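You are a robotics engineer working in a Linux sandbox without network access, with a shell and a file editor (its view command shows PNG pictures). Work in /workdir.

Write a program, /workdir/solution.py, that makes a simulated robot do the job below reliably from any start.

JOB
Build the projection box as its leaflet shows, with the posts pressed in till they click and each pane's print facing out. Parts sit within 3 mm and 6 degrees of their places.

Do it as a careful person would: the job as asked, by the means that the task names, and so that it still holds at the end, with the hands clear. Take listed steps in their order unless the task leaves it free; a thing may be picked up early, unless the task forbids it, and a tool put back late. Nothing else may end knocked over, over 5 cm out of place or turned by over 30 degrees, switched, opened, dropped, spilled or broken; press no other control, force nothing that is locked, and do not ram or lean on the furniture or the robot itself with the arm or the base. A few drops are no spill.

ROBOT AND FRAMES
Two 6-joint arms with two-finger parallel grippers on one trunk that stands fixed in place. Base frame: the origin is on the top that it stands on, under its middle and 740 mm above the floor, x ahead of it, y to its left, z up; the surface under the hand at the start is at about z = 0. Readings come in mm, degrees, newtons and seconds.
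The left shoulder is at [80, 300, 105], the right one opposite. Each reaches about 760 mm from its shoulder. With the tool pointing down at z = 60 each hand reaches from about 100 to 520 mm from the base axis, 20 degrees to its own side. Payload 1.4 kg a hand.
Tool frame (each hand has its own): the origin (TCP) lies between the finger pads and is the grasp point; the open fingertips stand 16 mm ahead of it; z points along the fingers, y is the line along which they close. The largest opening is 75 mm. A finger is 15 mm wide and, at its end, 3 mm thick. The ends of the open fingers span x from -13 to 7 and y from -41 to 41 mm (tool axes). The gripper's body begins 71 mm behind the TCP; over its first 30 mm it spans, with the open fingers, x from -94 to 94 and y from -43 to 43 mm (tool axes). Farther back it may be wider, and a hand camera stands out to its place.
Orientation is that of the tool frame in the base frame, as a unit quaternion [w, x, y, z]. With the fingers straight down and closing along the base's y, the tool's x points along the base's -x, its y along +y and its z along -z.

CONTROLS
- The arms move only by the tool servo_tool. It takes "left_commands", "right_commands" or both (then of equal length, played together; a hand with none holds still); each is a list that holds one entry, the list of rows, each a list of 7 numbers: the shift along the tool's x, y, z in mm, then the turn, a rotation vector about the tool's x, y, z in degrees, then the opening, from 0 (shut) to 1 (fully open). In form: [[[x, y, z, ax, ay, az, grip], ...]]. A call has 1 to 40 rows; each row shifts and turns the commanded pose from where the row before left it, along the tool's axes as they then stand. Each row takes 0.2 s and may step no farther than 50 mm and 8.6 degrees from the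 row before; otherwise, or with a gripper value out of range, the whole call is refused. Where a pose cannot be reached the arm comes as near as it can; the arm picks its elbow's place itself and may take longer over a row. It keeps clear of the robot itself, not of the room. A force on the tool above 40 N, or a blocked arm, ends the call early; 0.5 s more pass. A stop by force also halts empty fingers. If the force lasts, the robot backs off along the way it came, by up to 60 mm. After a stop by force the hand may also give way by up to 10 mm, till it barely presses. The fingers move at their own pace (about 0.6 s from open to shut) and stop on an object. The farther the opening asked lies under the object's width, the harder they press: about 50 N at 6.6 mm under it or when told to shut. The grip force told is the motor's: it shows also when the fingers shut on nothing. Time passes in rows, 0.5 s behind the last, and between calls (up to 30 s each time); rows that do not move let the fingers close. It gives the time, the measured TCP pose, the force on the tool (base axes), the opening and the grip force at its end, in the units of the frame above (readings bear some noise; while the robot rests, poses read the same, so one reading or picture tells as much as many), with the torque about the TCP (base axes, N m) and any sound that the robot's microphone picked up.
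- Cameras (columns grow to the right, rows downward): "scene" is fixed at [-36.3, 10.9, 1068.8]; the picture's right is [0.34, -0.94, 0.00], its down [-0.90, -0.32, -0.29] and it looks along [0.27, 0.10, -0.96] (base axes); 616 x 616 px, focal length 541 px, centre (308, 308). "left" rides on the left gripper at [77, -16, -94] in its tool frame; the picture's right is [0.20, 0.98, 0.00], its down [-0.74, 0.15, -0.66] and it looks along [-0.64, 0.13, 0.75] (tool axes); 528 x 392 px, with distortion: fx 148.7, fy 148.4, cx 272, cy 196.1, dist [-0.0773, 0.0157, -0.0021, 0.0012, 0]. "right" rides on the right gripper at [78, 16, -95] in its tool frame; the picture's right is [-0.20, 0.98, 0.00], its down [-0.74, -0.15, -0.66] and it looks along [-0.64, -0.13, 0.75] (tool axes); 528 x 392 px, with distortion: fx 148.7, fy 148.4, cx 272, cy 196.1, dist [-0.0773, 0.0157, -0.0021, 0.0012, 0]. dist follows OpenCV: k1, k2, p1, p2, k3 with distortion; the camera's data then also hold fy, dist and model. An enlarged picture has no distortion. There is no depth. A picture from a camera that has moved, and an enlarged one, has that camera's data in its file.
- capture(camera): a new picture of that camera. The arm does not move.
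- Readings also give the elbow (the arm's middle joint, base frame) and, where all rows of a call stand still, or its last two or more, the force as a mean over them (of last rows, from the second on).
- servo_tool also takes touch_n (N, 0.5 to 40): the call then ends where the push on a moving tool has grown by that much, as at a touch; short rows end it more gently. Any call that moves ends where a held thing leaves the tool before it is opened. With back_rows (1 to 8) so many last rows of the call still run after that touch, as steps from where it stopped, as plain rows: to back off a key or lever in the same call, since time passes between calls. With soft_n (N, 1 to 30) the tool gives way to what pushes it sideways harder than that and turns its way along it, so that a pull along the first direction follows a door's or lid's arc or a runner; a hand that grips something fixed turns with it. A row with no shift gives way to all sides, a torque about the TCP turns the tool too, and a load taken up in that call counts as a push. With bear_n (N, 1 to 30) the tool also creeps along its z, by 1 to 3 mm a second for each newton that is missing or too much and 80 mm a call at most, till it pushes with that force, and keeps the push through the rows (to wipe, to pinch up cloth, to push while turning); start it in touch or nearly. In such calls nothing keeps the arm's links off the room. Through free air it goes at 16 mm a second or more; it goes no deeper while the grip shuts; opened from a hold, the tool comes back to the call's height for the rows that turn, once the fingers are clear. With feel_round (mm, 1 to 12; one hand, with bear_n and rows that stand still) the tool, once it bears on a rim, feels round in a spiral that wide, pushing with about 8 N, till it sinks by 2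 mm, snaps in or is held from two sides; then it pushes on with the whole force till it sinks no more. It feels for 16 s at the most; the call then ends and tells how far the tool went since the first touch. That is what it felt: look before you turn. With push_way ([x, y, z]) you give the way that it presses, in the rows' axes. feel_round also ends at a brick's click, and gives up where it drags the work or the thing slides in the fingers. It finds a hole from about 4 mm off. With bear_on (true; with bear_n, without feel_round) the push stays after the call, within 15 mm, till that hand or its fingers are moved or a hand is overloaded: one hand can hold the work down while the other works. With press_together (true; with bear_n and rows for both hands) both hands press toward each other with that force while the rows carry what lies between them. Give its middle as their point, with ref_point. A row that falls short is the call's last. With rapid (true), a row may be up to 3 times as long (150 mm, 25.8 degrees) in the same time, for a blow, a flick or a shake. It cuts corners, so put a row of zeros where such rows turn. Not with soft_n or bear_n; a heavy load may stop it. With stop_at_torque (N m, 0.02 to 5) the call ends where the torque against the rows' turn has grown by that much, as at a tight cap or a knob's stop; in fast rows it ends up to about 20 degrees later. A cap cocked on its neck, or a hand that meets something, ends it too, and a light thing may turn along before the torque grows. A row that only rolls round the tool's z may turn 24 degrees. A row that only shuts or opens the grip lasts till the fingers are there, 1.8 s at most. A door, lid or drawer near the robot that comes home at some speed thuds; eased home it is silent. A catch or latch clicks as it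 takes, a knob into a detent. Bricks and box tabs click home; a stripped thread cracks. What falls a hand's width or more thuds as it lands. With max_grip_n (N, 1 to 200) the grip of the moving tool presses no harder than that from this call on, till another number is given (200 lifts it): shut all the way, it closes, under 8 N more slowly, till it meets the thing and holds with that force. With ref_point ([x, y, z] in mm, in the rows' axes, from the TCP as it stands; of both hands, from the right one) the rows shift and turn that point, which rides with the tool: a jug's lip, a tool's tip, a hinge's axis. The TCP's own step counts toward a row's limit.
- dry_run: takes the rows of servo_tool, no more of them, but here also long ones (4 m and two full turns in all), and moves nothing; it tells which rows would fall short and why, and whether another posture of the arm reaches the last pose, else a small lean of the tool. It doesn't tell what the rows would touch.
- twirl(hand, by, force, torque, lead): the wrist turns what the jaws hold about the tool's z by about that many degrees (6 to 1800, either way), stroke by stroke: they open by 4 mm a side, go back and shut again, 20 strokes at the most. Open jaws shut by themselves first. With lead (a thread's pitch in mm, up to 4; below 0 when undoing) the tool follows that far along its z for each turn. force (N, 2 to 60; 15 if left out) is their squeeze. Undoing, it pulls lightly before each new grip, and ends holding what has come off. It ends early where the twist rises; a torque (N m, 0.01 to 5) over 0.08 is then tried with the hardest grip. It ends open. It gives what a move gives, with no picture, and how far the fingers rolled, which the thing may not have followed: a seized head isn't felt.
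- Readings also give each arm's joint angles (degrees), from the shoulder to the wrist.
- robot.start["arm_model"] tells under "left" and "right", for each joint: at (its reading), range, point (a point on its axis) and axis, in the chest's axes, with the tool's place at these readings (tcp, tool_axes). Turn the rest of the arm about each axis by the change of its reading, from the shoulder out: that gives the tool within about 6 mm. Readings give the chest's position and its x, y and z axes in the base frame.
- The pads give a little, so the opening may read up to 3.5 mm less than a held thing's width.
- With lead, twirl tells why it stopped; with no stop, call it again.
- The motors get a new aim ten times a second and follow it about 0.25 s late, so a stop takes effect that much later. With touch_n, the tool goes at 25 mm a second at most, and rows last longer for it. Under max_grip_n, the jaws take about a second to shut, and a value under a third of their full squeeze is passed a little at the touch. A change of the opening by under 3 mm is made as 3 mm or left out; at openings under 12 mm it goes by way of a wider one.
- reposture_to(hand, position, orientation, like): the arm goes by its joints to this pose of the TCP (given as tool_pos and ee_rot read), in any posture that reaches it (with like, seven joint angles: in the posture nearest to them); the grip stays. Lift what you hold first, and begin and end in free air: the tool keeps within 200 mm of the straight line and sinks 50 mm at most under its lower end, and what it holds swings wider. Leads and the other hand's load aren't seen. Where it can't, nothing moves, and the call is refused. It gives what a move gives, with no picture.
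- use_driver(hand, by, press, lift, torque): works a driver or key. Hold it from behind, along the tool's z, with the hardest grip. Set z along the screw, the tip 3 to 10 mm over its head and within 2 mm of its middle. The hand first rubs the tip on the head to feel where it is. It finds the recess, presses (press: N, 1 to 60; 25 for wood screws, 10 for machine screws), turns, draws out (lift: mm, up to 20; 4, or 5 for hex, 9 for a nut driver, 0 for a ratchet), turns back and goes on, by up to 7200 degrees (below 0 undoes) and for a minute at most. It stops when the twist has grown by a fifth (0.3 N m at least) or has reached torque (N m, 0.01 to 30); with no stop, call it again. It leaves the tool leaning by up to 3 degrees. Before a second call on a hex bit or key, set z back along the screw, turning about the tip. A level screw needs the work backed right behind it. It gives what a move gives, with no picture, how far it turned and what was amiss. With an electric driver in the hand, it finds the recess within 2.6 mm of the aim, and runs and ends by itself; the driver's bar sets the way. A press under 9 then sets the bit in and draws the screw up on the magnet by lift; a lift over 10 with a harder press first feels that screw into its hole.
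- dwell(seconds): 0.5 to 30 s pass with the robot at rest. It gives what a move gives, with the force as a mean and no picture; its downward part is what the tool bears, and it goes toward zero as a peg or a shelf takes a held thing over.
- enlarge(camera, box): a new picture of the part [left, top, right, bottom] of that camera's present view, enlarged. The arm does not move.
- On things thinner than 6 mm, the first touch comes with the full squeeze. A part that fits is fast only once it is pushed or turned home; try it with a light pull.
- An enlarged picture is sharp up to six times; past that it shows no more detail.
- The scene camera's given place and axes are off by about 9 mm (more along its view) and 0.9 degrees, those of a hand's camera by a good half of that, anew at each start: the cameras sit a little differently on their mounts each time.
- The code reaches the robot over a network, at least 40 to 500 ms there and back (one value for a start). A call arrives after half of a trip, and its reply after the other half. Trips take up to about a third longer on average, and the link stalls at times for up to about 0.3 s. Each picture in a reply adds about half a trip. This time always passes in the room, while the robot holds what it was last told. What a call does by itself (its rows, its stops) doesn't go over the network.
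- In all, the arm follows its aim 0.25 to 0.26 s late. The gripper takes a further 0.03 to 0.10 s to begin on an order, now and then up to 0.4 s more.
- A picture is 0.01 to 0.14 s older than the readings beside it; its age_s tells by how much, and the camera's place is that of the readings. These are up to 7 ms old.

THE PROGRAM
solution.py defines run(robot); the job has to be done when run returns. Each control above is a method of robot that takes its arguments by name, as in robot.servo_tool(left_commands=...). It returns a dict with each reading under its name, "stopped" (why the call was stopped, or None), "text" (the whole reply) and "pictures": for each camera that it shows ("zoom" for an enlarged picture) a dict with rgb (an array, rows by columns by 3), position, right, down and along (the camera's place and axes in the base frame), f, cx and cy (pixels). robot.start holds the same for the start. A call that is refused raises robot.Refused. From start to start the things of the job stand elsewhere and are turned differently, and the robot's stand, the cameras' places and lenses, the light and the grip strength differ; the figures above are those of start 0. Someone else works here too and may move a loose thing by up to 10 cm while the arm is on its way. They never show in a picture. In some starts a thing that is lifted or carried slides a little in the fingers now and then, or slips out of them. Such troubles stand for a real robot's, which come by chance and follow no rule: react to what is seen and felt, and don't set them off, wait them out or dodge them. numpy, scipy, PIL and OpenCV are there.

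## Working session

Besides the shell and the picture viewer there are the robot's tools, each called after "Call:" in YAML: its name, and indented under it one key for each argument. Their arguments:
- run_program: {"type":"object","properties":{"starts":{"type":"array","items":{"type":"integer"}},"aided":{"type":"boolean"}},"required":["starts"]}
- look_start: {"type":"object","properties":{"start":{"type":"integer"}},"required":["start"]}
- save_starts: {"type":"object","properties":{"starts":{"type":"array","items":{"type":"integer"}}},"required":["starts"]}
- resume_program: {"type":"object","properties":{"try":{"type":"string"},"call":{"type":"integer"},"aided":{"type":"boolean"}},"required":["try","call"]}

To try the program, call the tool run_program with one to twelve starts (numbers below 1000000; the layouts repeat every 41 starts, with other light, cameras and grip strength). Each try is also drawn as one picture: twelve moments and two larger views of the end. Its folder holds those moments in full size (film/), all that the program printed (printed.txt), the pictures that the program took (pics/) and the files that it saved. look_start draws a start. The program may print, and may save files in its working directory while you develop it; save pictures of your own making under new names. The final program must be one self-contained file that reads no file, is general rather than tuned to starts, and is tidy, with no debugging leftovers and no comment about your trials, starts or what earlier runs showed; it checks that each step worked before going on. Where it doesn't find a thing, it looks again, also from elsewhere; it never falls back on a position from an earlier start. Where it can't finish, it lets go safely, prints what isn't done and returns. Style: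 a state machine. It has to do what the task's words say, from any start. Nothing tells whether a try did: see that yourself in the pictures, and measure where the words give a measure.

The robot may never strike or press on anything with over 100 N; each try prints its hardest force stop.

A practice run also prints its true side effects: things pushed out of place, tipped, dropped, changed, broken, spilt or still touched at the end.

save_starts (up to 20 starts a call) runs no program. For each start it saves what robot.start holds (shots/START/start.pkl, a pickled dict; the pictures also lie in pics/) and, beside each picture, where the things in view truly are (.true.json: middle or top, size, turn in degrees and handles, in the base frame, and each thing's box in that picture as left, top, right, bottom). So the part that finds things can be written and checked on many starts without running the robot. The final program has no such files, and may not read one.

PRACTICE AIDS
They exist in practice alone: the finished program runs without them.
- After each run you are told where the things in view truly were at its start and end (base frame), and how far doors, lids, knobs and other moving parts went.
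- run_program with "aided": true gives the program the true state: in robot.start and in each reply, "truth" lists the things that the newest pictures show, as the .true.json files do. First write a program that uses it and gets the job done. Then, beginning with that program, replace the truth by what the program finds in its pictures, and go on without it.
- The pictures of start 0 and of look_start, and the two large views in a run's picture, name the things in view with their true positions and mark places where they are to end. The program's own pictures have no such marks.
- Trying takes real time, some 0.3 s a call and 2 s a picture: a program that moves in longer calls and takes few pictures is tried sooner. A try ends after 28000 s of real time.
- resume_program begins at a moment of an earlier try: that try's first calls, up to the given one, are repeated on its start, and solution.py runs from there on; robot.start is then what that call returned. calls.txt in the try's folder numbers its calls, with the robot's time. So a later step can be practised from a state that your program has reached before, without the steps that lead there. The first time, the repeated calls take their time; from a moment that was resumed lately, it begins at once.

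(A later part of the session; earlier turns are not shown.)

```bash
cd /workdir && cat src/c_kinematics.py src/d_arm.py
```

```text
# ----------------------------------------------------------------------------- the arms' kinematics

SIDES = {"left": 1, "right": -1}
LIMITS = np.array([[-148, 173], [-88, 118], [2, 175], [-88, 88], [2, 178], [-118, 118]], float)
UPPER_ARM, FOREARM, WRIST, HAND = np.array([[0, 0, 264], [245, 0, 60], [0, 0, -74], [44, 0, 166.3]])
SHOULDER = 20 * EX


def foot_of(side):
    return np.array([60.0, 300.0 * side, 105.0])


def chain(side, q, stretch=np.zeros(4)):
    """The tool's pose and the places of shoulder, elbow, wrist and the wrist's centre, for (a stack of) joint angles."""
    def link(R, v, more=0.0):
        return (R @ v) * (1 + np.asarray(more)[..., None] / norm(v))

    q = np.moveaxis(np.asarray(q, float), -1, 0)
    stretch = np.moveaxis(stretch, -1, 0)
    R1 = about(2, -side * q[0])
    R4 = R1 @ about(1, q[1] + q[2] + q[3] - 180)
    R = R4 @ about(0, side * (q[4] - 90)) @ about(2, side * q[5]) @ DOWN
    shoulder = foot_of(side) + link(R1, SHOULDER)
    elbow = shoulder + link(R1 @ about(1, q[1]), UPPER_ARM, stretch[0])
    wrist = elbow + link(R1 @ about(1, q[1] + q[2] - 90), FOREARM, stretch[1])
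    centre = wrist + link(R4, WRIST, stretch[2])
    return pose(centre + link(R, HAND, stretch[3]), R), np.stack([shoulder, elbow, wrist, centre], -2)


def forward(side, q):
    return chain(side, q)[0]


def inverse(side, T):
    """Joint angles with the elbow up for (a stack of) tool poses; NaN where out of reach."""
    R = T[..., :3, :3]
    centre = T[..., :3, 3] - R @ HAND - foot_of(side)
    swing = np.arctan2(centre[..., 1], centre[..., 0]) / DEG
    M = about(2, -swing) @ R @ DOWN
    sway = np.arcsin(np.clip(-M[..., 1, 2], -1, 1)) / DEG
    pitch = np.arctan2(M[..., 0, 2], M[..., 2, 2])
    roll = np.arctan2(M[..., 1, 0], M[..., 1, 1]) / DEG
    x = norm(centre[..., :2]) - SHOULDER[0] - WRIST[2] * np.sin(pitch)
    z = centre[..., 2] - WRIST[2] * np.cos(pitch)
    a, b = norm(UPPER_ARM), norm(FOREARM)
    cosine = (x * x + z * z - a * a - b * b) / (2 * a * b)
    bend = np.arccos(np.where(abs(cosine) <= 1, cosine, np.nan))
    lean = (np.arctan2(x, z) - np.arctan2(b * np.sin(bend), a + b * cosine)) / DEG
    elbow = (bend + np.arctan2(FOREARM[2], FOREARM[0])) / DEG
    return np.stack([-side * swing, lean, elbow, wrap(pitch / DEG - lean - elbow + 180), 90 + side * sway, side * roll], -1)


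def room(q):
    """Degrees to the nearest joint limit."""
    return np.nan_to_num(np.minimum(q - LIMITS[:, 0], LIMITS[:, 1] - q).min(-1), nan=-999)


def jacobian(side, q):
    """The tool's twist, in its own frame, per degree of each joint."""
    return twist(inv(forward(side, q)) @ forward(side, q + 0.01 * np.eye(6))).T / 0.01


def gravity(side, q):
    """The torques (N m) that the arm's own weight puts on its joints, roughly."""
    T, points = chain(side, q)
    shoulder, elbow, wrist, centre = np.moveaxis(points, -2, 0)
    masses = [((shoulder + elbow) / 2, 1.3), ((elbow + wrist) / 2, 1.0), ((wrist + centre) / 2, 0.4),
              (centre + T[..., :3, :3] @ (10, 0, 60), 0.9)]
    across = about(2, -side * q[..., 0])[..., 1]
    axes = [(shoulder, across, 0), (elbow, across, 1), (wrist, across, 2),
            (centre, side * np.cross(across, unit(wrist - centre)), 3), (centre, -side * T[..., :3, 2], 3)]
    torques = [sum((np.cross(c - p, -0.00981 * m * EZ) * axis).sum(-1) for c, m in masses[k:]) for p, axis, k in axes]
    return np.stack([0 * torques[0]] + torques, -1)


class Calibration:
    """Learns from sightings of the base where the hands and their cameras truly are for given readings."""

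    # Per arm: joint zeros, sag per N m, backlash, gear error, the foot's pose, the camera's mount, link lengths.
    MEAN = np.r_[np.zeros(6), 0, 0.08, 0.08, 0.35, 0.5, 0.3, -0.17, -0.06, -0.02, -0.03, -0.06, -0.07, np.zeros(22)]
    SIGMA = np.r_[2.5, 1.5, 1.5, 3.5, 2.5, 4.0, 0.01, 0.06, 0.12, 0.15, 0.4, 0.6, np.full(6, 0.05), np.full(6, 0.3),
                  2, 2, 2, 0.4, 0.8, 0.5, 4, 4, 8, 0.4, 0.4, 0.4, 1.5, 1.5, 1.0, 1.0]
    N = len(MEAN)

    def __init__(self, mounts):
        self.mounts = mounts
        self.values = {side: self.MEAN.copy() for side in mounts}
        self.covs = {side: np.diag(self.SIGMA ** 2) for side in mounts}
        self.sightings = []
        self.places = []

    def tool(self, side, q, push=0.0, values=None):
        """The true tool pose for readings q; push is the way in which each motor last drove."""
        v = self.values[side] if values is None else values
        q = np.asarray(q, float)
        true = q + v[..., :6] + v[..., 6:12] * gravity(side, q) + v[..., 12:18] * push \
            + v[..., 18:24] * (q - (0, 0, 90, 45, 90, 0)) / 60
        foot = pose(foot_of(side))
        return foot @ step(v[..., 24:30]) @ inv(foot) @ chain(side, true, v[..., 36:])[0]

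    def mount(self, side, values=None):
        return self.mounts[side] @ step((self.values[side] if values is None else values)[..., 30:36])

    def readings(self, side, T, push=0.0, rounds=3):
        """The readings at which the tool is truly at T."""
        wanted = inverse(side, T)
        q = wanted - self.values[side][:6]
        for _ in range(rounds):
            good = np.isfinite(q).all(-1, keepdims=True)
            q = np.where(good, q + wanted - inverse(side, self.tool(side, np.where(good, q, 90.0), push)), np.nan)
        return q

    def _cameras(self, side, q, push):
        """The camera's poses, and their twists per parameter."""
        values = self.values[side] + np.r_[np.zeros((1, self.N)), np.diag(self.SIGMA) * 1e-3]
        C = self.tool(side, q[:, None], push[:, None], values) @ self.mount(side, values)
        J = twist((inv(C[:, :1]) @ C[:, 1:]).reshape(-1, 4, 4)).reshape(len(q), self.N, 6)
        return C[:, 0], np.swapaxes(J, 1, 2) / (self.SIGMA * 1e-3)

    def doubt(self, side, q):
        """Covariance of the camera's pose, in its own frame."""
        J = self._cameras(side, q[None], np.zeros((1, 6)))[1][0]
        return J @ self.covs[side] @ J.T + carry(spread(0.8, 0.25), inv(self.mounts[side]))

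    def new_place(self, B):
        """The base stands somewhere new from here on."""
        self.places.append(np.array([B[0, 3], B[1, 3], yaw_of(B)]))

    def base(self):
        x, y, yaw = self.places[-1]
        return flat(x, y, 0, yaw)

    def learn(self, side, q, push, found):
        """Adds a fit of the base and solves for both arms and all places of the base together."""
        self.sightings.append((side, q, push, found.X, found.cov, len(self.places) - 1))
        first = {s: k * self.N for k, s in enumerate(self.values)}
        size = 2 * self.N + 3 * len(self.places)
        for _ in range(4):
            H, g = np.eye(size) * 1e-6, np.zeros(size)
            for s, k in first.items():
                own = slice(k, k + self.N)
                H[own, own] += np.diag(self.SIGMA ** -2.0)
                g[own] += (self.MEAN - self.values[s]) / self.SIGMA ** 2
                mine = [m for m in self.sightings if m[0] == s]
                cameras = zip(*self._cameras(s, *(np.array([m[i] for m in mine]) for i in (1, 2)))) if mine else ()
                for (_, _, _, X, cov, place), (C, JC) in zip(mine, cameras):
                    x, y, yaw = self.places[place]
                    B = flat(x, y, 0, yaw)
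                    error = twist(inv(B) @ C @ X)
                    J = np.zeros((6, size))
                    J[:, own] = -adjoint(inv(X)) @ JC
                    column = 2 * self.N + 3 * place
                    J[:3, column:column + 2], J[5, column + 2] = B[:2, :3].T, 1
                    W = np.linalg.inv(cov + carry(spread(0.5, 0.12), inv(self.mounts[s] @ X)))
                    W /= 1 + error @ W @ error / 40 * (len(mine) > 3)
                    H += J.T @ W @ J
                    g += J.T @ W @ error
            cov = np.linalg.inv(H)
            change = cov @ g
            for s, k in first.items():
                self.values[s] = self.values[s] + change[k:k + self.N]
                self.covs[s] = cov[k:k + self.N, k:k + self.N]
            self.places = list(np.array(self.places) + change[2 * self.N:].reshape(-1, 3))
            if abs(change).max() < 0.05:
                break


# ----------------------------------------------------------------------------- driving an arm

FRICTION_LAG = np.array([0.37, 0.85, 0.92, 0.90, 0.70, 0.60])
BREAKAWAY = np.array([0.35, 1.1, 1.05, 0.7, 0.6, 0.55])
STIFFNESS = np.array([80, 80, 80, 10, 10, 10]) * DEG
OPENING = 75.0


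class Trouble(Exception):
    """A step did not go as it should."""


def camera_pose(data):
    u, _, v = np.linalg.svd(np.array([data["right"], data["down"], data["along"]], float).T)
    return pose(data["position"], u @ v)


def read_pose(reply, name):
    w, x, y, z = reply[name + "_ee_rot"]
    return pose(reply[name + "_tool_pos"], Rotation.from_quat([x, y, z, w]).as_matrix())


def sinking(side, q, point):
    """How far a point of the tool's frame sinks (mm) per degree of each joint."""
    heights = forward(side, q[..., None, :] + np.r_[np.zeros((1, 6)), 0.01 * np.eye(6)])[..., 2, :]
    heights = (heights[..., :3] * point[..., None, :]).sum(-1) + heights[..., 3]
    return (heights[..., :1] - heights[..., 1:]) / 0.01


def pressing(side, q, point, force):
    """The aim at which the soft joints, held at q, push straight down at that point with that force."""
    rates = sinking(side, q, point)
    return q + rates * force / 1000 / DEG / STIFFNESS + np.tanh(rates) * FRICTION_LAG


class Arm:
    """One arm, driven joint by joint. q is what its motors read, aim what they were last told."""

    def __init__(self, robot, name, calibration):
        self.robot, self.name, self.side, self.calibration = robot, name, SIDES[name], calibration
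        self.lens = robot.start["pictures"][name]
        self.opening, self.push, self.breakaway = OPENING, np.zeros(6), np.tile(BREAKAWAY, (2, 1))
        self.load = self.hold = self.grasp = self.gripped = None
        self.clicked = False
        self.read(robot.start)
        self.aim = self.q.copy()

    def read(self, reply):
        """Takes the readings; the tool's pose refines the joint angles, which are rounded."""
        self.reply = reply
        q = np.array(reply[self.name + "_joint angles"], float)[[0, 1, 3, 4, 5, 6]]
        weight = np.repeat([20.0, 25.0], 3)
        A = np.r_[jacobian(self.side, q) * weight[:, None], np.eye(6) * 30]
        b = np.r_[twist(inv(forward(self.side, q)) @ read_pose(reply, self.name)) * weight, np.zeros(6)]
        self.q = q + np.linalg.lstsq(A, b, rcond=None)[0]
        self.width = reply[self.name + "_width"]
        self.clicked |= any(sound in reply["text"] for sound in ("snap", "click"))
        self.force = np.array(reply.get(self.name + "_mean force", reply[self.name + "_ft_force"]), float)

    @property
    def tool(self):
        return self.calibration.tool(self.side, self.q, self.push)

    @property
    def mount(self):
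        return self.calibration.mount(self.side)

    @property
    def camera(self):
        return self.tool @ self.mount

    def readings(self, T, push=0.0):
        return self.calibration.readings(self.side, T, push)

    def rows(self, aims):
        rows, here = [], forward(self.side, self.aim)
        for goal in forward(self.side, np.array(aims)):
            d = offset(here, goal)
            for there in between(here, goal, int(max(norm(d[:3]) / 48, norm(d[3:]) / 8.3)) + 1):
                rows.append([float(v) for v in twist(inv(here) @ there)] + [float(self.opening / OPENING)])
                here = there
        return rows

    def drive(self, aims, **options):
        """Sends the motors through these aims, 0.2 s each."""
        if not np.isfinite(aims).all():
            raise Trouble("a pose is out of reach")
        aims = np.clip(aims, LIMITS[:, 0] + 0.3, LIMITS[:, 1] - 0.3)
        rows = self.rows(aims)
        for k in range(0, len(rows), 40):
            self.read(self.robot.servo_tool(**{self.name + "_commands": [rows[k:k + 40]]}, **options))
            reason = self.reply["stopped"] or (self.name + " hand out of reach" in self.reply["text"] and "a pose was not reached")
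            if reason:
                self.anchor()
                raise Trouble(reason)
        self.aim = aims[-1]
        self.push = np.where(abs(self.aim - self.q) > 0.2, np.sign(self.aim - self.q), self.push)

    def anchor(self):
        """Makes the present pose the commanded one, which a stop leaves unknown."""
        self.aim = self.q.copy()
        try:
            self.read(self.robot.reposture_to(hand=self.name, position=self.reply[self.name + "_tool_pos"],
                                              orientation=self.reply[self.name + "_ee_rot"]))
        except self.robot.Refused:
            pass

    def follow(self, path, relax=True, **options):
        """Leads each joint along a path by its friction's lag. Relaxed at the end, the arm does not creep."""
        aims, last = [], self.q
        lead = np.clip(self.aim - self.q, -1.6 * FRICTION_LAG, 1.6 * FRICTION_LAG)
        for q in path:
            way = np.sign(q - last) * (abs(q - last) > 0.15)
            lead = np.where((way != 0) & (way * lead < 0.5 * FRICTION_LAG), way * FRICTION_LAG, lead)
            last = np.where(way != 0, q, last)
            aims.append(q + lead)
        self.drive(aims + aims[-1:] + [path[-1] + 0.1 * lead] * (2 * relax), **options)
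        if relax:
            self.push = np.sign(lead)

    def relax(self):
        self.drive([self.q + np.clip(self.aim - self.q, -0.25, 0.25)] * 2)

    def swing(self, corners, speed=1.0):
        """Goes by straight lines of the joints through these postures, slowing down at each."""
        path, last = [], self.q
        for q in np.reshape(corners, (-1, 6)):
            tools = forward(self.side, np.linspace(last, q, 5))[:, :3, 3]
            rows = max(abs(q - last).max() / 6, norm(np.diff(tools, axis=0)).sum() / 35) / speed
            t = np.linspace(0, 1, int(1.25 * rows) + 4)[1:]
            path.extend(last + (q - last) * (0.4 * t + 0.3 * (1 - np.cos(np.pi * t)))[:, None])
            last = q
        self.follow(path)

    def glide(self, T, pace=6.0, relax=True, **options):
        """Moves the true tool straight to T, so many mm a row."""
        here = self.tool
        d = offset(here, T)
        path = self.readings(between(here, T, int(max(norm(d[:3]) / pace, norm(d[3:]) / (0.4 * pace))) + 1))
        self.follow(path, relax, **options)

    def settle(self, T, tolerance=1.5):
        """Takes out what friction has left of the way to T."""
        for _ in range(3):
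            if norm(offset(self.tool, T)[:3]) < tolerance:
                break
            error, lag = self.readings(T, self.push) - self.q, self.aim - self.q
            lead = np.where(np.sign(error) * lag > 0.6 * FRICTION_LAG, np.clip(lag, -2, 2), np.sign(error) * 0.7 * FRICTION_LAG)
            self.drive([self.q + np.where(abs(error) > 0.1, lead + 0.8 * error, np.clip(lag, -0.3, 0.3))] * 2)

    def nudge(self, change):
        """Moves some joints by fractions of a degree with a pulse, while friction holds the others."""
        way, size, q = np.sign(change), abs(change), self.q
        brief = (size < 0.5) & (BREAKAWAY < 1)
        gain, entry = np.where(brief, 0.4, 0.85), ((way > 0).astype(int), np.arange(6))
        pulse, rest = q + way * (self.breakaway[entry] + size / gain), q + change
        self.drive([pulse] + [np.where(brief, rest, pulse)] * 2 + [rest])
        self.breakaway[entry] += np.clip(0.5 * (size - way * (self.q - q)) / gain, -0.3, 0.3) * (way != 0)
        self.push = np.where(way * (self.q - q) > 0.2, way, self.push)

    def lean(self, angle):
        """Turns the shoulder alone, which moves the tool on a known arc."""
        turn = np.eye(6)[1] * np.sign(angle)
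        self.drive(self.q + turn * np.r_[np.linspace(1.2, abs(angle) + FRICTION_LAG[1], 4), [abs(angle) + FRICTION_LAG[1]]][:, None])

    def press(self, point, force):
        """Pushes straight down at a point of the tool's frame."""
        aim = pressing(self.side, self.q, point, force)
        self.drive(np.r_[np.linspace(self.aim, aim, 4)[1:], [aim, aim]])

    def fingers(self, opening):
        self.opening = opening
        self.drive([self.q + np.clip(self.aim - self.q, -0.25, 0.25)] * 4)

    def shoot(self, points=None, margin=6):
        """A picture of the whole view, or one enlarged round these points of the camera's frame."""
        return shoot(self.robot, self.name, self.lens, points, margin)


def shoot(robot, camera, lens, points=None, margin=6):
    if points is not None:
        points = points[points[:, 2] > 0.35 * norm(points)]
    if points is None or not len(points):
        return Picture(robot.capture(camera=camera)["pictures"][camera])
    size = np.array(lens["rgb"].shape[1::-1])
    K = np.array([[lens["f"], 0, lens["cx"]], [0, lens.get("fy", lens["f"]), lens["cy"]], [0, 0, 1]], float)
    uv = cv2.projectPoints(np.ascontiguousarray(points), np.zeros(3), np.zeros(3), K, np.array(lens.get("dist", np.zeros(5)), float))[0][:, 0]
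    lo, hi = np.clip(uv.min(0) - margin, 0, size), np.clip(uv.max(0) + margin, 0, size)
    half = size * np.clip(((hi - lo) / size).max(), 1 / 6, 1) / 2
    middle = np.clip((lo + hi) / 2, half, size - half)
    box = [int(round(v)) for v in np.r_[middle - half, middle + half]]
    return Picture(robot.enlarge(camera=camera, box=box)["pictures"]["zoom"])
```

```bash
cd /workdir && cat src/e_space.py src/f_shapes.py
```

```text
# ----------------------------------------------------------------------------- room for the arms

LINK_RADII = np.array([45, 42, 42, 42, 42, 45, 38, 38, 38, 38, 38, 45, 45, 48], float)
FINGER_ROWS = (((-10, -3.5, 3), 12, 4), ((-19, -9, 2), 2, 5.5), ((-29, -15, -1), -12, 8), ((-43, -23, -4), -28, 11),
               ((-82, -57, -32, -8), -52, 16))
TIPS = 18
CLUTTER = 28.0


def hand_spheres(side, width):
    """Spheres (x, y, z, radius) in the tool's frame that cover fingers, gripper and camera; the fingertips come first."""
    fingers = [(x, s * (width / 2 + r), z, r) for xs, z, r in FINGER_ROWS for x in xs for s in (-1, 1)]
    body = [(x, y, -83, 22) for x in (-78, -45, -12) for y in (-26, 0, 26)] + [(-44, 0, z, 35) for z in (-110, -138)]
    camera = [(0, 0, -124, 14), (28, -7 * side, -122, 14), (55, -12 * side, -118, 14), (87, -18 * side, -107, 23)]
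    return np.array(fingers + body + camera, float)


def placed(spheres, T):
    centres = apply(T, spheres[:, :3])
    return np.concatenate([centres, np.broadcast_to(spheres[:, 3:], centres.shape[:-1] + (1,))], -1)


def link_spheres(side, q):
    shoulder, elbow, wrist, centre = np.moveaxis(chain(side, q)[1], -2, 0)
    kink = elbow + about(2, -side * q[..., 0]) @ about(1, q[..., 1] + q[..., 2] - 90) @ (45.0, 0, 60)
    centres = np.stack([shoulder + (elbow - shoulder) * t for t in np.linspace(0, 1, 6)]
                       + [kink + (wrist - kink) * t for t in np.linspace(0, 1, 6)] + [(wrist + centre) / 2, centre], -2)
    return np.concatenate([centres, np.broadcast_to(LINK_RADII[:, None], centres.shape[:-1] + (1,))], -1)


def gap_between(a, b):
    """The least gap between two sets of spheres, or between stacks of such sets."""
    A, B = a[..., :3].astype(np.float32), b[..., :3].astype(np.float32)
    squares = (A * A).sum(-1)[..., :, None] + (B * B).sum(-1)[..., None, :] - 2 * A @ np.swapaxes(B, -1, -2)
    return (np.sqrt(np.maximum(squares, 0)) - a[..., :, None, 3].astype(np.float32) - b[..., None, :, 3].astype(np.float32)).min((-1, -2))


def own_gap(links, hand):
    """How far hand and wrist keep from their own arm."""
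    return np.minimum(gap_between(np.concatenate([links[..., 11:, :], hand], -2), links[..., :5, :]) - 8,
                      gap_between(hand, links[..., 5:10, :]) + 5)


def cubes(spheres, scale=0.8):
    return Boxes(pose(spheres[:, :3]), scale * spheres[:, 3:] * np.ones(3))


def tightness(value, least, scale):
    return np.where(value > least, 2.0 * np.exp(-(np.maximum(value, least) - least) / scale), np.inf)


class Space:
    """What one arm, with what it holds, can run into: boxes, the other arm's spheres, the table, low clutter and itself."""

    def __init__(self, side, calibration, boxes, other, width, load=np.zeros((0, 4)), floor=CLUTTER):
        self.side, self.calibration, self.boxes, self.other, self.floor = side, calibration, boxes, other, floor
        self.hand = np.r_[hand_spheres(side, width), load]
        self.bare = len(self.hand) - len(load)

    def clearance(self, q):
        q = np.nan_to_num(q, nan=90.0)
        links, hand = link_spheres(self.side, q), placed(self.hand, self.calibration.tool(self.side, q))
        spheres = np.concatenate([links[..., 3:, :], hand], -2)
        low = hand[..., 2] - hand[..., 3]
        gaps = [(self.boxes.distance(spheres[..., :3]) - spheres[..., 3]).min(-1), own_gap(links, hand),
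                low[..., :TIPS].min(-1) - self.floor, low[..., TIPS:self.bare].min(-1) - CLUTTER,
                low[..., self.bare:].min(-1, initial=999) - self.floor, (links[..., 5:, 2] - links[..., 5:, 3]).min(-1) - CLUTTER]
        if len(self.other):
            gaps.append(gap_between(spheres, self.other))
        return np.min(gaps, 0)


class Router:
    """Finds a way between two postures that keeps a margin, except near its ends."""

    WEIGHTS = np.array([7.0, 7.0, 6.0, 4.5, 3.5, 2.2])

    def __init__(self, space, start, goal, margin=25.0):
        self.space, self.ends, self.margin = space, np.array([start, goal]), margin
        self.slack = np.minimum(space.clearance(self.ends), margin) - 1.5

    def length(self, a, b):
        return norm((b - a) * self.WEIGHTS)

    def free(self, a, b):
        """How far the straight way from a to b is free, as a fraction."""
        t = np.linspace(0, 1, int(self.length(a, b) / 14) + 2)
        q = a + (b - a) * t[:, None]
        need = np.minimum((self.slack + 0.12 * self.length(q[:, None], self.ends)).min(1), self.margin)
        bad = self.space.clearance(q) < need
        return t[max(bad.argmax() - 2, 0)] if bad.any() else 1.0

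    def route(self, tries=400):
        start, goal = self.ends
        if self.free(start, goal) == 1:
            return [goal]
        trees = [([start], [-1]), ([goal], [-1])]
        for k in range(tries):
            if k % 3:
                q = self.ends[k % 2] + RANDOM.normal(size=6) * RANDOM.choice((60, 150, 300)) / self.WEIGHTS
            else:
                q = start + (goal - start) * RANDOM.random() + (0, -20, -20, 0, 0, 0) + RANDOM.normal(size=6) * 100 / self.WEIGHTS
            q = np.clip(q, np.maximum(LIMITS[:, 0] + 4, (-110, -60, 10, -80, 10, -114)), LIMITS[:, 1] - 4)
            for turn, (nodes, parents) in enumerate(trees[::1 if k % 2 else -1]):
                near = int(self.length(np.array(nodes), q).argmin())
                part = self.free(nodes[near], q)
                if part == 0:
                    break
                q = nodes[near] + (q - nodes[near]) * part
                nodes.append(q)
                parents.append(near)
                if turn == 1 and part == 1:
                    return self.shortened(self.branch(*trees[0])[::-1] + self.branch(*trees[1])[1:])[1:]
        return None

    @staticmethod
    def branch(nodes, parents):
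        k, path = len(nodes) - 1, []
        while k >= 0:
            path.append(nodes[k])
            k = parents[k]
        return path

    def shortened(self, path):
        for _ in range(25):
            if len(path) > 2:
                i, j = np.sort(RANDOM.choice(len(path) - 1, 2, replace=False))
                a, b = (path[k] + (path[k + 1] - path[k]) * RANDOM.random() for k in (i, j))
                if self.free(a, b) == 1:
                    path = path[:i + 1] + [a, b] + path[j + 1:]
        short, k = [path[0]], 0
        while k < len(path) - 1:
            k = next((j for j in range(len(path) - 1, k + 1, -1) if self.free(path[k], path[j]) == 1), k + 1)
            short.append(path[k])
        return short


# ----------------------------------------------------------------------------- the kit's parts

BASE_TOP, POST_HEIGHT, POST_PLACE = 18.0, 100.0, 65.0
APPROACH, RELEASE = 26.0, 14.0
LIFT, RISE, STAND_OFF = 45.0, 22.0, 10.0
CORNERS = list(itertools.product((-1, 1), repeat=2))


class Shape:
    """A kind of part: its edges, its solids, the turns that leave it the same and the ways to hold it."""

    def __init__(self, model, solid, turns=1, face=(0, 0, 0)):
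        self.model, self.solid, self.face = model, solid, np.array(face, float)
        self.socket = Boxes()
        self.turns = pose(R=about(2, np.arange(turns) * 360 / turns))
        self.corners = solid.corners()
        self.middle = (self.corners.min(0) + self.corners.max(0)) / 2
        skin = solid.skin(18)
        self.spheres = np.column_stack([skin, np.full(len(skin), 1.0)])
        self.grasps, self.widths, self.costs, self.ways = np.zeros((0, 4, 4)), np.zeros(0), np.zeros(0), np.zeros(0)

    def clearance(self, G, width):
        hand = np.r_[hand_spheres(1, width), hand_spheres(-1, width)[-3:]]
        return (self.solid.distance(apply(G, hand[:, :3])) - hand[:, 3]).min(-1)

    def pinch(self, points, across, along, pitches, width, cost, turns=(0,), leeway=10):
        """Adds grasps that close across an axis at these points, with the fingers pitched about it.
        A grasp's way is how far the hand backs off to be well clear of the part."""
        backs, ways = np.arange(0, leeway + 1, 2.0), np.arange(30, 81, 5.0)
        for point, pitch, flip in itertools.product(points, pitches, (1, -1)):
            y = flip * np.array(across, float)
            z = rot(np.multiply(across, pitch)) @ along
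            R = np.column_stack([np.cross(y, z), y, z])
            options = pose(point - R @ (-3, 0, 3) - backs[:, None] * z, R)
            clear = self.clearance(options, width + 4) > 1.5
            if clear.any():
                G = options[clear.argmax()]
                away = np.minimum(*(self.clearance(G @ backed(ways), w) for w in (0, width + RELEASE))) > 12
                self.grasps = np.r_[self.grasps, pose(R=about(2, turns)) @ G]
                self.widths = np.r_[self.widths, [width] * len(turns)]
                self.costs = np.r_[self.costs, [cost + 0.05 * backs[clear.argmax()]] * len(turns)]
                self.ways = np.r_[self.ways, [ways[away.argmax() if away.any() else -1]] * len(turns)]


def backed(way):
    return pose(-np.asarray(way, float)[..., None] * EZ)


def base_model():
    model = Model()
    model.rectangle((-99.9, 99.9), (-99.9, 99.9), BASE_TOP - 0.1, BRIGHT, EZ, 5)
    for x, y in np.array(CORNERS) * POST_PLACE:
        model.rectangle((x - 6.35, x + 6.35), (y - 6.35, y + 6.35), BASE_TOP, DARK, EZ)
    model.rectangle((80, 94), (-35, 35), BASE_TOP + 0.6, GREEN, EZ)
    model.rectangle((-35, 35), (-94, -80), BASE_TOP + 0.6, BLUE, EZ)
    for y in (-12, 12):
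        model.cylinder(20, y, (19, 29), 3.6, DARK)
        model.circle((20, y, 29), 3.6, DARK, EZ, 1, -1)
    return model


def base_shape():
    return Shape(base_model(), Boxes.spanning((-100, -100, 0), (100, 100, BASE_TOP), (16, -16, BASE_TOP), (24, 16, 30)))


def block_shape():
    model = Model()
    profile = np.array([(-36, 0, 0), (36, 0, 0), (36, 0, 54), (4, 0, 54), (4, 0, 22), (-36, 0, 22)], float)
    faces = [-EZ, EX, EZ, -EX, EZ, -EX]
    for k, (a, b) in enumerate(zip(profile, np.roll(profile, -1, 0))):
        for s in (-1, 1):
            model.edge(a + 24 * s * EY, b + 24 * s * EY, (faces[k], s * EY), ORANGE)
        model.edge(a - 24 * EY, a + 24 * EY, (faces[k - 1], faces[k]), ORANGE if k != 4 else -1)
    model.circle((-16, 0, 22), 6.25, DARK, EZ)
    model.opaque = Boxes.spanning((-36, -24, 0), (36, 24, 22), (4, -24, 0), (36, 24, 54))
    shape = Shape(model, model.opaque)
    shape.pinch([(20, 0, 39)], EY, -EZ, range(-165, 181, 15), 48, 0.0)
    shape.pinch([(20, 0, 41)], EX, -EZ, range(-105, 106, 15), 32, 0.2)
    shape.pinch([(20, 0, 13), (-20, 0, 11)], EY, -EZ, range(-150, 181, 30), 48, 1.0)
    shape.pinch([(20, 0, 27)], EZ, -EX, range(-120, 121, 30), 54, 1.0)
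    return shape


def boss_shape():
    model = Model()
    model.cylinder(0, 0, (0, 21), 14, ORANGE)
    model.circle((0, 0, 21.5), 13.5, ORANGE, EZ, 1, CREASE)
    model.circle((0, 0, 0), 14, ORANGE, -EZ, 1, CREASE)
    model.cylinder(0, 0, (-16.8, 0), 6, ORANGE)
    model.circle((0, 0, -16.8), 6, ORANGE, -EZ, 1, CREASE)
    model.circle((0, 0, -18), 4.8, ORANGE, -EZ, 1, CREASE)
    solid = Boxes([flat(0, 0, 11, a) for a in (0, 60, 120)] + [flat(0, 0, -9, 0)], [(12.2, 7, 11)] * 3 + [(4.5, 4.5, 9)])
    shape, turns = Shape(model, solid, 12), np.arange(0, 180, 30)
    shape.pinch([(0, 0, 19)], EY, -EZ, range(-60, 61, 15), 28, 0.0, turns)
    shape.pinch([(0, 0, 11)], EY, -EZ, [s * a for a in range(75, 166, 15) for s in (-1, 1)] + [180], 28, 0.2, turns)
    shape.pinch([(0, 0, -13)], EY, EZ, range(-60, 61, 30), 12, 0.6, turns)
    return shape


def post_shape():
    model = Model()
    for x, y in CORNERS:
        lo, hi = np.sort([[1.9 * x, 1.9 * y, 0], [10 * x, 10 * y, POST_HEIGHT - 1.4]], 0)
        model.box(lo, hi, DARK, skip=lambda a, b: min(abs(a[0]), abs(a[1])) < 5 and a[2] != b[2], opaque=False)
    for R, side in itertools.product(about(2, (0, 90, 180, 270)), (-1, 1)):
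        model.line(R @ (10, 1.9 * side, 1), R @ (10, 1.9 * side, POST_HEIGHT - 3), R @ (0, -side, 0), CREASE, R @ EX)
    model.opaque += Boxes.spanning((-10, -10, 0), (10, 10, POST_HEIGHT - 1.4))
    model.box((-6, -6, -10.8), (6, 6, 0), DARK, skip=lambda a, b: a[2] == b[2] == 0)
    model.cylinder(0, 0, (POST_HEIGHT, 110.5), 3, CREASE)
    model.circle((0, 0, 112), 1.5, CREASE, EZ)
    model.circle((0, 0, 110.5), 3, CREASE, EZ)
    shape = Shape(model, Boxes.spanning((-10, -10, 0), (10, 10, POST_HEIGHT), (-3, -3, -12), (3, 3, 112)), 4)
    shape.socket = Boxes.spanning((-13, -13, -13), (13, 13, -0.3))
    shape.pinch([(0, 0, 85)], EY, -EZ, range(-130, 131, 10), 20, 0.0, (0, 90))
    shape.pinch([(0, 0, 50), (0, 0, 15)], EY, EX, [a + b for a in range(-45, 46, 15) for b in (0, 180)], 20, 0.8, (0, 90))
    return shape


def pane_shape(solid_kind, sheet_kind):
    model = Model()
    model.outline([(-59.5, 0, 0), (59.5, 0, 0), (59.5, 0, 96), (-59.5, 0, 96)], sheet_kind, trim=1)
    model.box((-40, -3.5, 82), (40, 3.5, 98), solid_kind)
    shape = Shape(model, Boxes.spanning((-59.5, -1.5, 0), (59.5, 1.5, 96), (-40, -3.5, 82), (40, 3.5, 98)), face=EY)
    shape.pinch([(0, 0, 90)], EY, -EZ, range(-80, 81, 5), 7, 0.0)
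    shape.pinch([(-28, 0, 90), (28, 0, 90)], EY, -EZ, range(-100, 101, 10), 7, 0.3)
    shape.pinch([(x, 0, z) for x in (-47, 47) for z in (15, 60)], EY, -EZ, range(-150, 181, 30), 3, 1.0, leeway=0)
    return shape


def top_shape():
    model = Model()
    model.rectangle((-79, 79), (-79, 79), 1.5, PALE_YELLOW, trim=4)
    for x, y in np.array(CORNERS) * POST_PLACE:
        model.circle((x, y, 1.5), 3.35, PALE_YELLOW, wall=-1)
    model.box((-28, 40, 3), (28, 50, 21.5), YELLOW)
    model.rectangle((-36, 36), (-24, 24), 3, STROKE)
    model.line((4, -24, 3), (4, 24, 3), EX, STROKE)
    model.circle((-16, 0, 3), 14, STROKE)
    shape = Shape(model, Boxes.spanning((-79, -79, 0), (79, 79, 3), (-28, 40, 3), (28, 50, 21)), face=EZ)
    shape.pinch([(0, 45, 17)], EY, -EZ, range(-70, 71, 10), 10, 0.0)
    shape.pinch([(0, 45, 17)], EX, -EZ, range(-70, 71, 10), 56, 0.4)
    edges = [(65, 0), (-65, 0), (0, -65), (40, 65), (-40, 65), (65, -40), (-65, -40)]
    shape.pinch([(x, y, 1.5) for x, y in edges], EZ, EX, range(0, 360, 30), 3, 1.0, leeway=0)
    return shape
```

```bash
cd /workdir && cat src/g_cell.py src/h_plan.py
```

```text
# ----------------------------------------------------------------------------- what stands where

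PARK = {1: np.array([-25.0, -35, 95, 60, 90, 0]), -1: np.array([-3.0, -35, 95, 60, 90, 0])}
IN_HAND = spread(3, 0.8, 3, 0.8, 3, 0.8)
EFFORTS = (25, 700), (17, 1200), (11, 2000)
VIEW = unit(np.array([0, -0.55, 1]))


class Lost(Trouble):
    """A thing is not where it was thought to be."""


class Thing:
    """A part. Loose, it lies at T with covariance cov; mounted, it has a seat in the base's frame."""

    def __init__(self, name, shape):
        self.name, self.shape = name, shape
        self.T = self.cov = self.seat = None


class Seat:
    """A place on the base: the part's pose there, how deep it sinks in, the points that go in first, and the push it needs."""

    def __init__(self, name, T, depth, entries, forces=(6,), clicks=False):
        self.name, self.T, self.depth, self.entries = name, T, depth, np.array(entries, float)
        self.forces, self.clicks, self.thing = forces, clicks, None


class Cell:
    """The arms and the things round them."""

    def __init__(self, robot):
        self.robot, start = robot, robot.start
        self.calibration = Calibration({side: inv(read_pose(start, name)) @ camera_pose(start["pictures"][name])
                                        for name, side in SIDES.items()})
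        self.arms = [Arm(robot, name, self.calibration) for name in SIDES]
        self.base, post = Thing("base", base_shape()), post_shape()
        self.things = [self.base, Thing("block", block_shape()), Thing("boss", boss_shape()), *(Thing("post", post) for _ in CORNERS),
                       Thing("blue pane", pane_shape(BLUE, PALE_BLUE)), Thing("green pane", pane_shape(GREEN, PALE_GREEN)),
                       Thing("top", top_shape())]
        self.base.seat = np.eye(4)
        self.stand = Boxes.spanning((-60, -55, 0), (55, 55, 800))
        for y in (-300, 300):
            self.stand += Boxes.spanning((10, y - 110, 0), (110, y + 110, 22), (10, y - 50, 0), (110, y + 50, 70))
        self.room = Boxes()

    def other(self, arm):
        return self.arms[arm is self.arms[0]]

    def place_of(self, thing):
        for arm in self.arms:
            if arm.load is thing:
                return arm.tool @ arm.hold
        return self.calibration.base() @ thing.seat if thing.seat is not None and self.calibration.places else thing.T

    def standing(self, skip):
        held = [arm.load for arm in self.arms]
        places = [(thing, self.place_of(thing)) for thing in self.things if thing not in held and thing not in skip]
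        return [(thing, T) for thing, T in places if T is not None]

    def boxes(self, skip=()):
        return sum((thing.shape.solid.at(T) for thing, T in self.standing(skip)), self.stand + self.room)

    def carried(self, arm):
        return np.zeros((0, 4)) if arm.load is None else placed(arm.load.shape.spheres, arm.hold)

    def spheres(self, arm, q=None, width=None, loaded=True):
        """An arm's spheres in a posture; its links are counted thicker, so that the other arm keeps off them."""
        q = arm.q if q is None else q
        hand = np.r_[hand_spheres(arm.side, arm.width if width is None else width), self.carried(arm)[:None if loaded else 0]]
        return np.concatenate([link_spheres(arm.side, q) + (0, 0, 0, 8), placed(hand, self.calibration.tool(arm.side, q))], -2)

    def space(self, arm, width=None, alone=False):
        other = np.zeros((0, 4)) if alone else self.spheres(self.other(arm))
        return Space(arm.side, self.calibration, self.boxes(), other, max(arm.width, width or 0), self.carried(arm), 18.0)

    def assembly(self):
        model = Model()
        for thing in self.things:
            if thing.seat is not None:
                model.join(thing.shape.model, thing.seat)
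        return model

    def screens(self, eye, skip):
        """All that can hide something from an arm's camera, in that camera's frame."""
        other = self.other(eye)
        boxes = cubes(self.spheres(other, loaded=False)) + cubes(np.delete(self.spheres(eye, loaded=False), [-1, -2], 0))
        for thing in self.things:
            if thing not in skip and self.place_of(thing) is not None:
                boxes += thing.shape.model.opaque.at(self.place_of(thing))
        return (boxes + self.stand).at(inv(eye.camera))

    # ------------------------------------------------------------------------- moving about

    def go(self, arm, q, opening=None, efforts=((25, 500),)):
        """Takes an arm to a posture, clear of everything; tells whether there was a way."""
        space = self.space(arm, opening)
        for margin, tries in efforts if space.clearance(q) > 0 else ():
            path = Router(space, arm.q, q, margin).route(tries)
            if path is not None:
                arm.opening = arm.opening if opening is None else opening
                arm.swing(path, (0.8 if arm.load else 1.0) * min(margin / 22, 1))
                return True
        return False

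    def travel(self, arm, q, opening=None, other_stays=False):
        """Takes an arm to a posture; the other arm makes room if it has to and may."""
        if room(q) < 0.5:
            raise Trouble("a pose is out of reach")
        if self.go(arm, q, opening):
            return
        if not other_stays:
            self.park(self.other(arm))
        if not self.go(arm, q, opening, EFFORTS):
            raise Trouble("no free way for the " + arm.name + " arm")

    def parked(self, arm):
        return abs(arm.q - PARK[arm.side]).max() < 4

    def park(self, arm):
        """Takes an arm out of the way; if the other one bars its way, that goes first."""
        for one, efforts in ((arm, EFFORTS[:2]), (self.other(arm), EFFORTS), (arm, EFFORTS)):
            if not (self.parked(arm) or self.parked(one)):
                self.go(one, PARK[one.side], None, efforts)

    def postures(self, arm, middle, distance, count=30000):
        """Random postures from which the camera looks down on a point from about that distance, and the camera's poses."""
        slope = np.arcsin(RANDOM.uniform(0.15, 1, count)) / DEG
        toward = about(2, RANDOM.uniform(0, 360, count)) @ about(1, 90 + slope)
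        R = toward @ about(2, RANDOM.uniform(0, 360, count)) @ rot(RANDOM.normal(size=(count, 3)) * 8) @ rot(np.cross(VIEW, EZ) / DEG)
        eyes = middle - toward[..., 2] * distance * np.exp(RANDOM.normal(size=(count, 1)) * 0.25)
        q = inverse(arm.side, pose(eyes, R) @ inv(arm.mount)) - self.calibration.values[arm.side][:6]
        q = q[(room(q) > 6) & (q[:, 0] > -100) & (q[:, 0] < 125)]
        return q, self.calibration.tool(arm.side, q) @ arm.mount

    def viewpoint(self, arm, points, distance, dislike=lambda rays: 0.0, skip=(), avoid=np.zeros((0, 4)), near=None):
        """A free posture from which the camera has these points in plain view."""
        middle = points.mean(0)
        q, C = self.postures(arm, middle, distance)
        seen = apply(inv(C), middle[None])[:, 0]
        rays = unit(middle - C[:, :3, 3])
        costs = dislike(rays) + abs(np.log(norm(seen) / distance)) * 2.5 + np.maximum(np.arccos(unit(seen) @ VIEW) / DEG - 14, 0) / 12
        costs += norm((q - arm.q) * Router.WEIGHTS) / 1200 if near is None else norm((q - near) * Router.WEIGHTS) / 350
        space, order = self.space(arm), np.zeros(0, int)
        space.other = np.r_[space.other, avoid]
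        for some in np.array_split(np.argsort(costs), len(q) // 400 + 1):
            if len(order) < 250 and len(some):
                costs[some] += tightness(space.clearance(q[some]), 26, 14)
                order = np.r_[order, some[np.isfinite(costs[some])]]
        order = order[np.argsort(costs[order])[:60]]
        screens = sum((thing.shape.model.opaque.at(T) for thing, T in self.standing(skip)),
                      self.stand + cubes(self.spheres(self.other(arm), loaded=False)))
        hand = np.r_[hand_spheres(arm.side, arm.width)[:-2], self.carried(arm) + (0, 0, 0, 8)]
        for k in order:
            own = cubes(placed(hand, C[k] @ inv(arm.mount)))
            costs[k] += 4 * (screens + own).hit(C[k, :3, 3], points, 0.0, 0.97).mean() + screens.hit(C[k, :3, 3], points, 1.03, 3.0).mean()
        if not len(order):
            raise Trouble("no place to look from")
        return q[order[costs[order].argmin()]]

    # ------------------------------------------------------------------------- measuring

    def shaken(self, arm, X):
        """What the doubt about the camera's pose adds to the doubt about a thing at X in its frame."""
        return carry(self.calibration.doubt(arm.side, arm.q), inv(X))

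    def sight(self, arm, thing, T, cov):
        """Measures a thing that is expected at T with that covariance, and notes its place."""
        X, screens = inv(arm.camera) @ T, self.screens(arm, [thing])
        if self.other(arm).load is not thing and tilt_of(T) < 10:
            screens += thing.shape.socket.at(X)
        picture = arm.shoot(apply(X, thing.shape.corners), 10 + 2 * cov[:3, :3].trace() ** 0.5 * arm.lens["f"] / norm(X[:3, 3]))
        found = fit(thing.shape.model, [picture], [X], cov, screens, tries=2500)
        if found.share < 0.5 or found.count < 25:
            raise Lost("the " + thing.name + " is not where it was")
        thing.T, thing.cov = arm.camera @ found.X, found.error()
        return found

    def doubt(self, arm, thing):
        """How unsure a thing's place is, seen from an arm's present posture."""
        return thing.cov + self.shaken(arm, inv(arm.camera) @ self.place_of(thing)) + carry(spread(2.5, 1.0), pose(thing.shape.middle))

    def in_hand(self, arm, pictures=None, looseness=1.0):
        """Measures how the held part sits in the fingers."""
        thing, X = arm.load, inv(arm.mount) @ arm.hold
        pictures = pictures or [arm.shoot(apply(X, thing.shape.corners), 12)]
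        cov = carry(IN_HAND * looseness ** 2, inv(arm.hold))
        found = fit(thing.shape.model, pictures, [X], cov, self.screens(arm, [thing]), tries=2500)
        if found.share < 0.4:
            return cov
        arm.hold = arm.mount @ found.X
        return found.error()

    def base_in(self, arm, pictures, looseness=1.0):
        """The fit of the base, with all that is mounted on it, in an arm's pictures."""
        X, model = inv(arm.camera) @ self.calibration.base(), self.assembly()
        cov = self.shaken(arm, X) + spread(2, 2, 0.3, 0.1, 0.1, 0.8) * looseness ** 2
        found = fit(model, pictures, [X], cov, self.screens(arm, [t for t in self.things if t.seat is not None]), tries=2000)
        if found.share < 0.5 or found.count < 60:
            raise Lost("the base is not where it was")
        return found

    def pictures_of(self, arm, thing, Z, seat, close):
        """The base and a part at Z in one picture; if close, a second one of where the two meet."""
        X = inv(arm.camera) @ self.calibration.base()
        pictures = [arm.shoot(apply(X, np.r_[self.base.shape.corners, apply(Z, thing.shape.corners)]), 8)]
        if close:
            entries = apply(raised(seat.T, seat.depth), seat.entries)
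            pictures.append(arm.shoot(apply(X, (entries[:, None] + 24 * np.r_[np.eye(3), -np.eye(3)]).reshape(-1, 3)), 0))
        return pictures

    def over_base(self, arm, thing, Z, cov, seat, close=True):
        """Measures a part that is expected at Z in the base's frame. Gives None if it does not show there."""
        pictures = self.pictures_of(arm, thing, Z, seat, close)
        base = self.base_in(arm, pictures)
        X = base.X @ Z
        found = fit(thing.shape.model, pictures, [X], cov, self.screens(arm, [thing]), tries=2500)
        if found.share < 0.4 or found.count < 25:
            return None
        return inv(base.X) @ found.X, found.error()


# ----------------------------------------------------------------------------- choosing grasps and hand-overs

HAND_OVER_COST = 2.5


class Plan:
    """The hands and grasps by which a part passes from where it is to its seat; the meetings are its poses at the hand-overs."""

    def __init__(self, thing, seat, cost, holds, meetings, turn):
        self.thing, self.seat, self.cost, self.holds, self.meetings, self.turn = thing, seat, cost, holds, meetings, turn


class Planner:
    """Finds the cheapest chain of grasps for a part; a hand-over is worked out only once it lies on the best chain."""

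    def __init__(self, cell, thing):
        self.cell, self.thing, self.shape = cell, thing, thing.shape
        self.boxes = cell.boxes([thing])
        self.meetings, self.pools = {}, {}

    def space(self, arm, width, other=np.zeros((0, 4)), floor=0.0, load=np.zeros((0, 4))):
        return Space(arm.side, self.cell.calibration, self.boxes, other, min(width, OPENING), load, floor)

    def rate(self, arm, T, heights, spare, floor, grasps, farther=0.0):
        """The costs of holding the part by these grasps at heights over T, and of coming to it or leaving it at T."""
        shape = self.shape
        tools = [raised(T, h) @ grasps for h in heights] + [T @ grasps @ backed((shape.ways + farther) * f) for f in (0.5, 1)]
        q = arm.readings(np.stack(tools, 1))
        costs = tightness(room(q).min(1), 3, 4)
        for width in np.unique(shape.widths):
            some = np.isfinite(costs) & (shape.widths == width)
            if some.any():
                costs[some] += tightness(self.space(arm, width + spare, floor=floor).clearance(q[some]).min(1), 1.5, 4)
        return costs + shape.costs, q

    def pick_costs(self, arm):
        floor = max(apply(self.thing.T, self.shape.corners)[:, 2].min() - 4, 0)
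        return self.rate(arm, self.thing.T, (0, LIFT), APPROACH, min(floor, 8), self.shape.grasps, STAND_OFF)[0]

    def seat_costs(self, arm, seat, grasps):
        """The costs of mounting the part by each grasp, and the best of the part's like turns for each."""
        costs = []
        for turn in self.shape.turns:
            T = self.cell.calibration.base() @ seat.T @ turn
            cost, q = self.rate(arm, T, (0, seat.depth / 2, seat.depth + RISE), RELEASE, 0.0, grasps)
            cost += 0.012 * np.arccos(np.clip(-grasps[:, 2, 2], -1, 1)) / DEG + 3 * (self.shape.costs > 0.9)
            some = np.isfinite(cost)
            if seat.clicks and some.any():
                aims = pressing(arm.side, q[some, 0], inv(grasps[some])[:, :3, 3], seat.forces[-1])
                hand = placed(hand_spheres(arm.side, 20), forward(arm.side, aims))
                gaps = np.minimum(own_gap(link_spheres(arm.side, aims), hand), (self.cell.stand.distance(hand[..., :3]) - hand[..., 3]).min(-1) + 15)
                cost[some] += tightness(room(aims), 0, 2) + tightness(gaps, 5, 5)
            costs.append(cost)
        return np.min(costs, 0), np.argmin(costs, 0)

    def pass_costs(self, giver, grasps):
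        """A first guess of the cost of a hand-over from each grasp to each other one."""
        shape, count = self.shape, len(grasps)
        hands = [np.array([placed(hand_spheres(side, w + RELEASE)[::1], G) for G, w in zip(all_grasps, shape.widths)])
                 for side, all_grasps in ((giver.side, grasps), (-giver.side, shape.grasps))]
        facing = grasps[:, :3, 2] @ shape.grasps[:, :3, 2].T
        gaps = np.zeros((count, count))
        for k, row in enumerate(facing < 0.65):
            if row.any():
                gaps[k, row] = gap_between(hands[1][row], hands[0][k])
        return HAND_OVER_COST + tightness(gaps, 6, 6) + 0.8 * abs(facing + 0.3) + shape.costs

    def meeting(self, giver, G, k):
        """The cost of passing the part from the giver's grasp G to the other hand's grasp k, and the part's pose for it."""
        taker, shape, calibration = self.cell.other(giver), self.shape, self.cell.calibration
        if giver.side not in self.pools:
            q = RANDOM.uniform((0, -45, 25, -75, 15, -105), (100, 50, 160, 75, 165, 105), (60000, 6))
            near = abs(forward(giver.side, q)[:, :3, 3] - (330, 0, 300)) < (110, 190, 100)
            q = q[near.all(1)][:5000]
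            self.pools[giver.side] = q, calibration.tool(giver.side, q)
        q, tools = self.pools[giver.side]
        across = inv(G) @ shape.grasps[k]
        rough = room(inverse(taker.side, tools @ across) - calibration.values[taker.side][:6])
        best = np.argsort(-np.minimum(rough, room(q)))[:12]
        best = best[rough[best] > 5]
        ways = np.array([0, 0.5, 1])
        coming = taker.readings((tools[best] @ across)[:, None] @ backed(ways * (shape.ways[k] + STAND_OFF)))
        leaving = giver.readings(tools[best][:, None] @ backed(ways * 50))
        costs = tightness(np.minimum(room(coming), room(leaving)).min(1), 4, 5)
        width = min(shape.widths[k] + APPROACH, OPENING)
        for n in np.flatnonzero(np.isfinite(costs)):
            T = tools[best[n]] @ inv(G)
            held = self.cell.spheres(giver, leaving[n, 0], 20, False), self.cell.spheres(taker, coming[n, 0], width, False)
            close = min(self.space(taker, width, held[0]).clearance(coming[n]).min(), self.space(giver, 30, held[1]).clearance(leaving[n]).min())
            wide = min(self.space(taker, width, floor=120).clearance(coming[n]).min(), self.space(giver, 30, floor=120).clearance(leaving[n]).min(),
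                       self.boxes.distance(apply(T, shape.corners)).min())
            costs[n] += tightness(close, 5, 6) + tightness(wide, 22, 10)
        if not np.isfinite(costs).any():
            return np.inf, None
        return costs.min(), tools[best[costs.argmin()]] @ inv(G)

    def plan(self, seat, limit=np.inf):
        """The best plan that costs less than the limit, or None."""
        cell, shape = self.cell, self.shape
        holder = next((arm for arm in cell.arms if arm.load is self.thing), None)
        grasps = [shape.grasps.copy() for _ in cell.arms]
        starts = [np.full(len(shape.grasps), np.inf) if holder else self.pick_costs(arm) for arm in cell.arms]
        if holder:
            grasps[cell.arms.index(holder)][holder.grasp] = inv(holder.hold)
            starts[cell.arms.index(holder)][holder.grasp] = 0.0
        ends, turns = zip(*(self.seat_costs(arm, seat, G) for arm, G in zip(cell.arms, grasps)))
        passes = None
        for _ in range(500):
            cost, holds = self.cheapest(starts, passes, ends)
            if passes is None and min(cost, limit) > np.min(starts) + np.min(ends) + HAND_OVER_COST:
                passes = [self.pass_costs(arm, G) for arm, G in zip(cell.arms, grasps)]
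                continue
            if not cost < limit:
                return None
            links = [(a, i, k) for (a, i), (_, k) in zip(holds, holds[1:])]
            fresh = [link for link in links if link not in self.meetings]
            if not fresh:
                a, k = holds[-1]
                return Plan(self.thing, seat, cost, [(cell.arms[a], k) for a, k in holds],
                            [self.meetings[link][1] for link in links], shape.turns[turns[a][k]])
            for a, i, k in fresh:
                self.meetings[a, i, k] = self.meeting(cell.arms[a], grasps[a][i], k)
                passes[a][i, k] += max(self.meetings[a, i, k][0] - 1.5, 0)
        return None

    @staticmethod
    def cheapest(starts, passes, ends):
        """The cheapest chain of (arm, grasp) with at most three hand-overs."""
        best = np.inf, []
        for first in (0, 1):
            arm, costs, trail = first, starts[first], []
            for _ in range(4 if passes else 1):
                k = int((costs + ends[arm]).argmin())
                if costs[k] + ends[arm][k] < best[0]:
                    holds = [(arm, k)]
                    for before in trail[::-1]:
                        holds.insert(0, (1 - holds[0][0], int(before[holds[0][1]])))
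                    best = costs[k] + ends[arm][k], holds
                if passes:
                    table = costs[:, None] + passes[arm]
                    trail.append(table.argmin(0))
                    arm, costs = 1 - arm, table.min(0)
        return best
```

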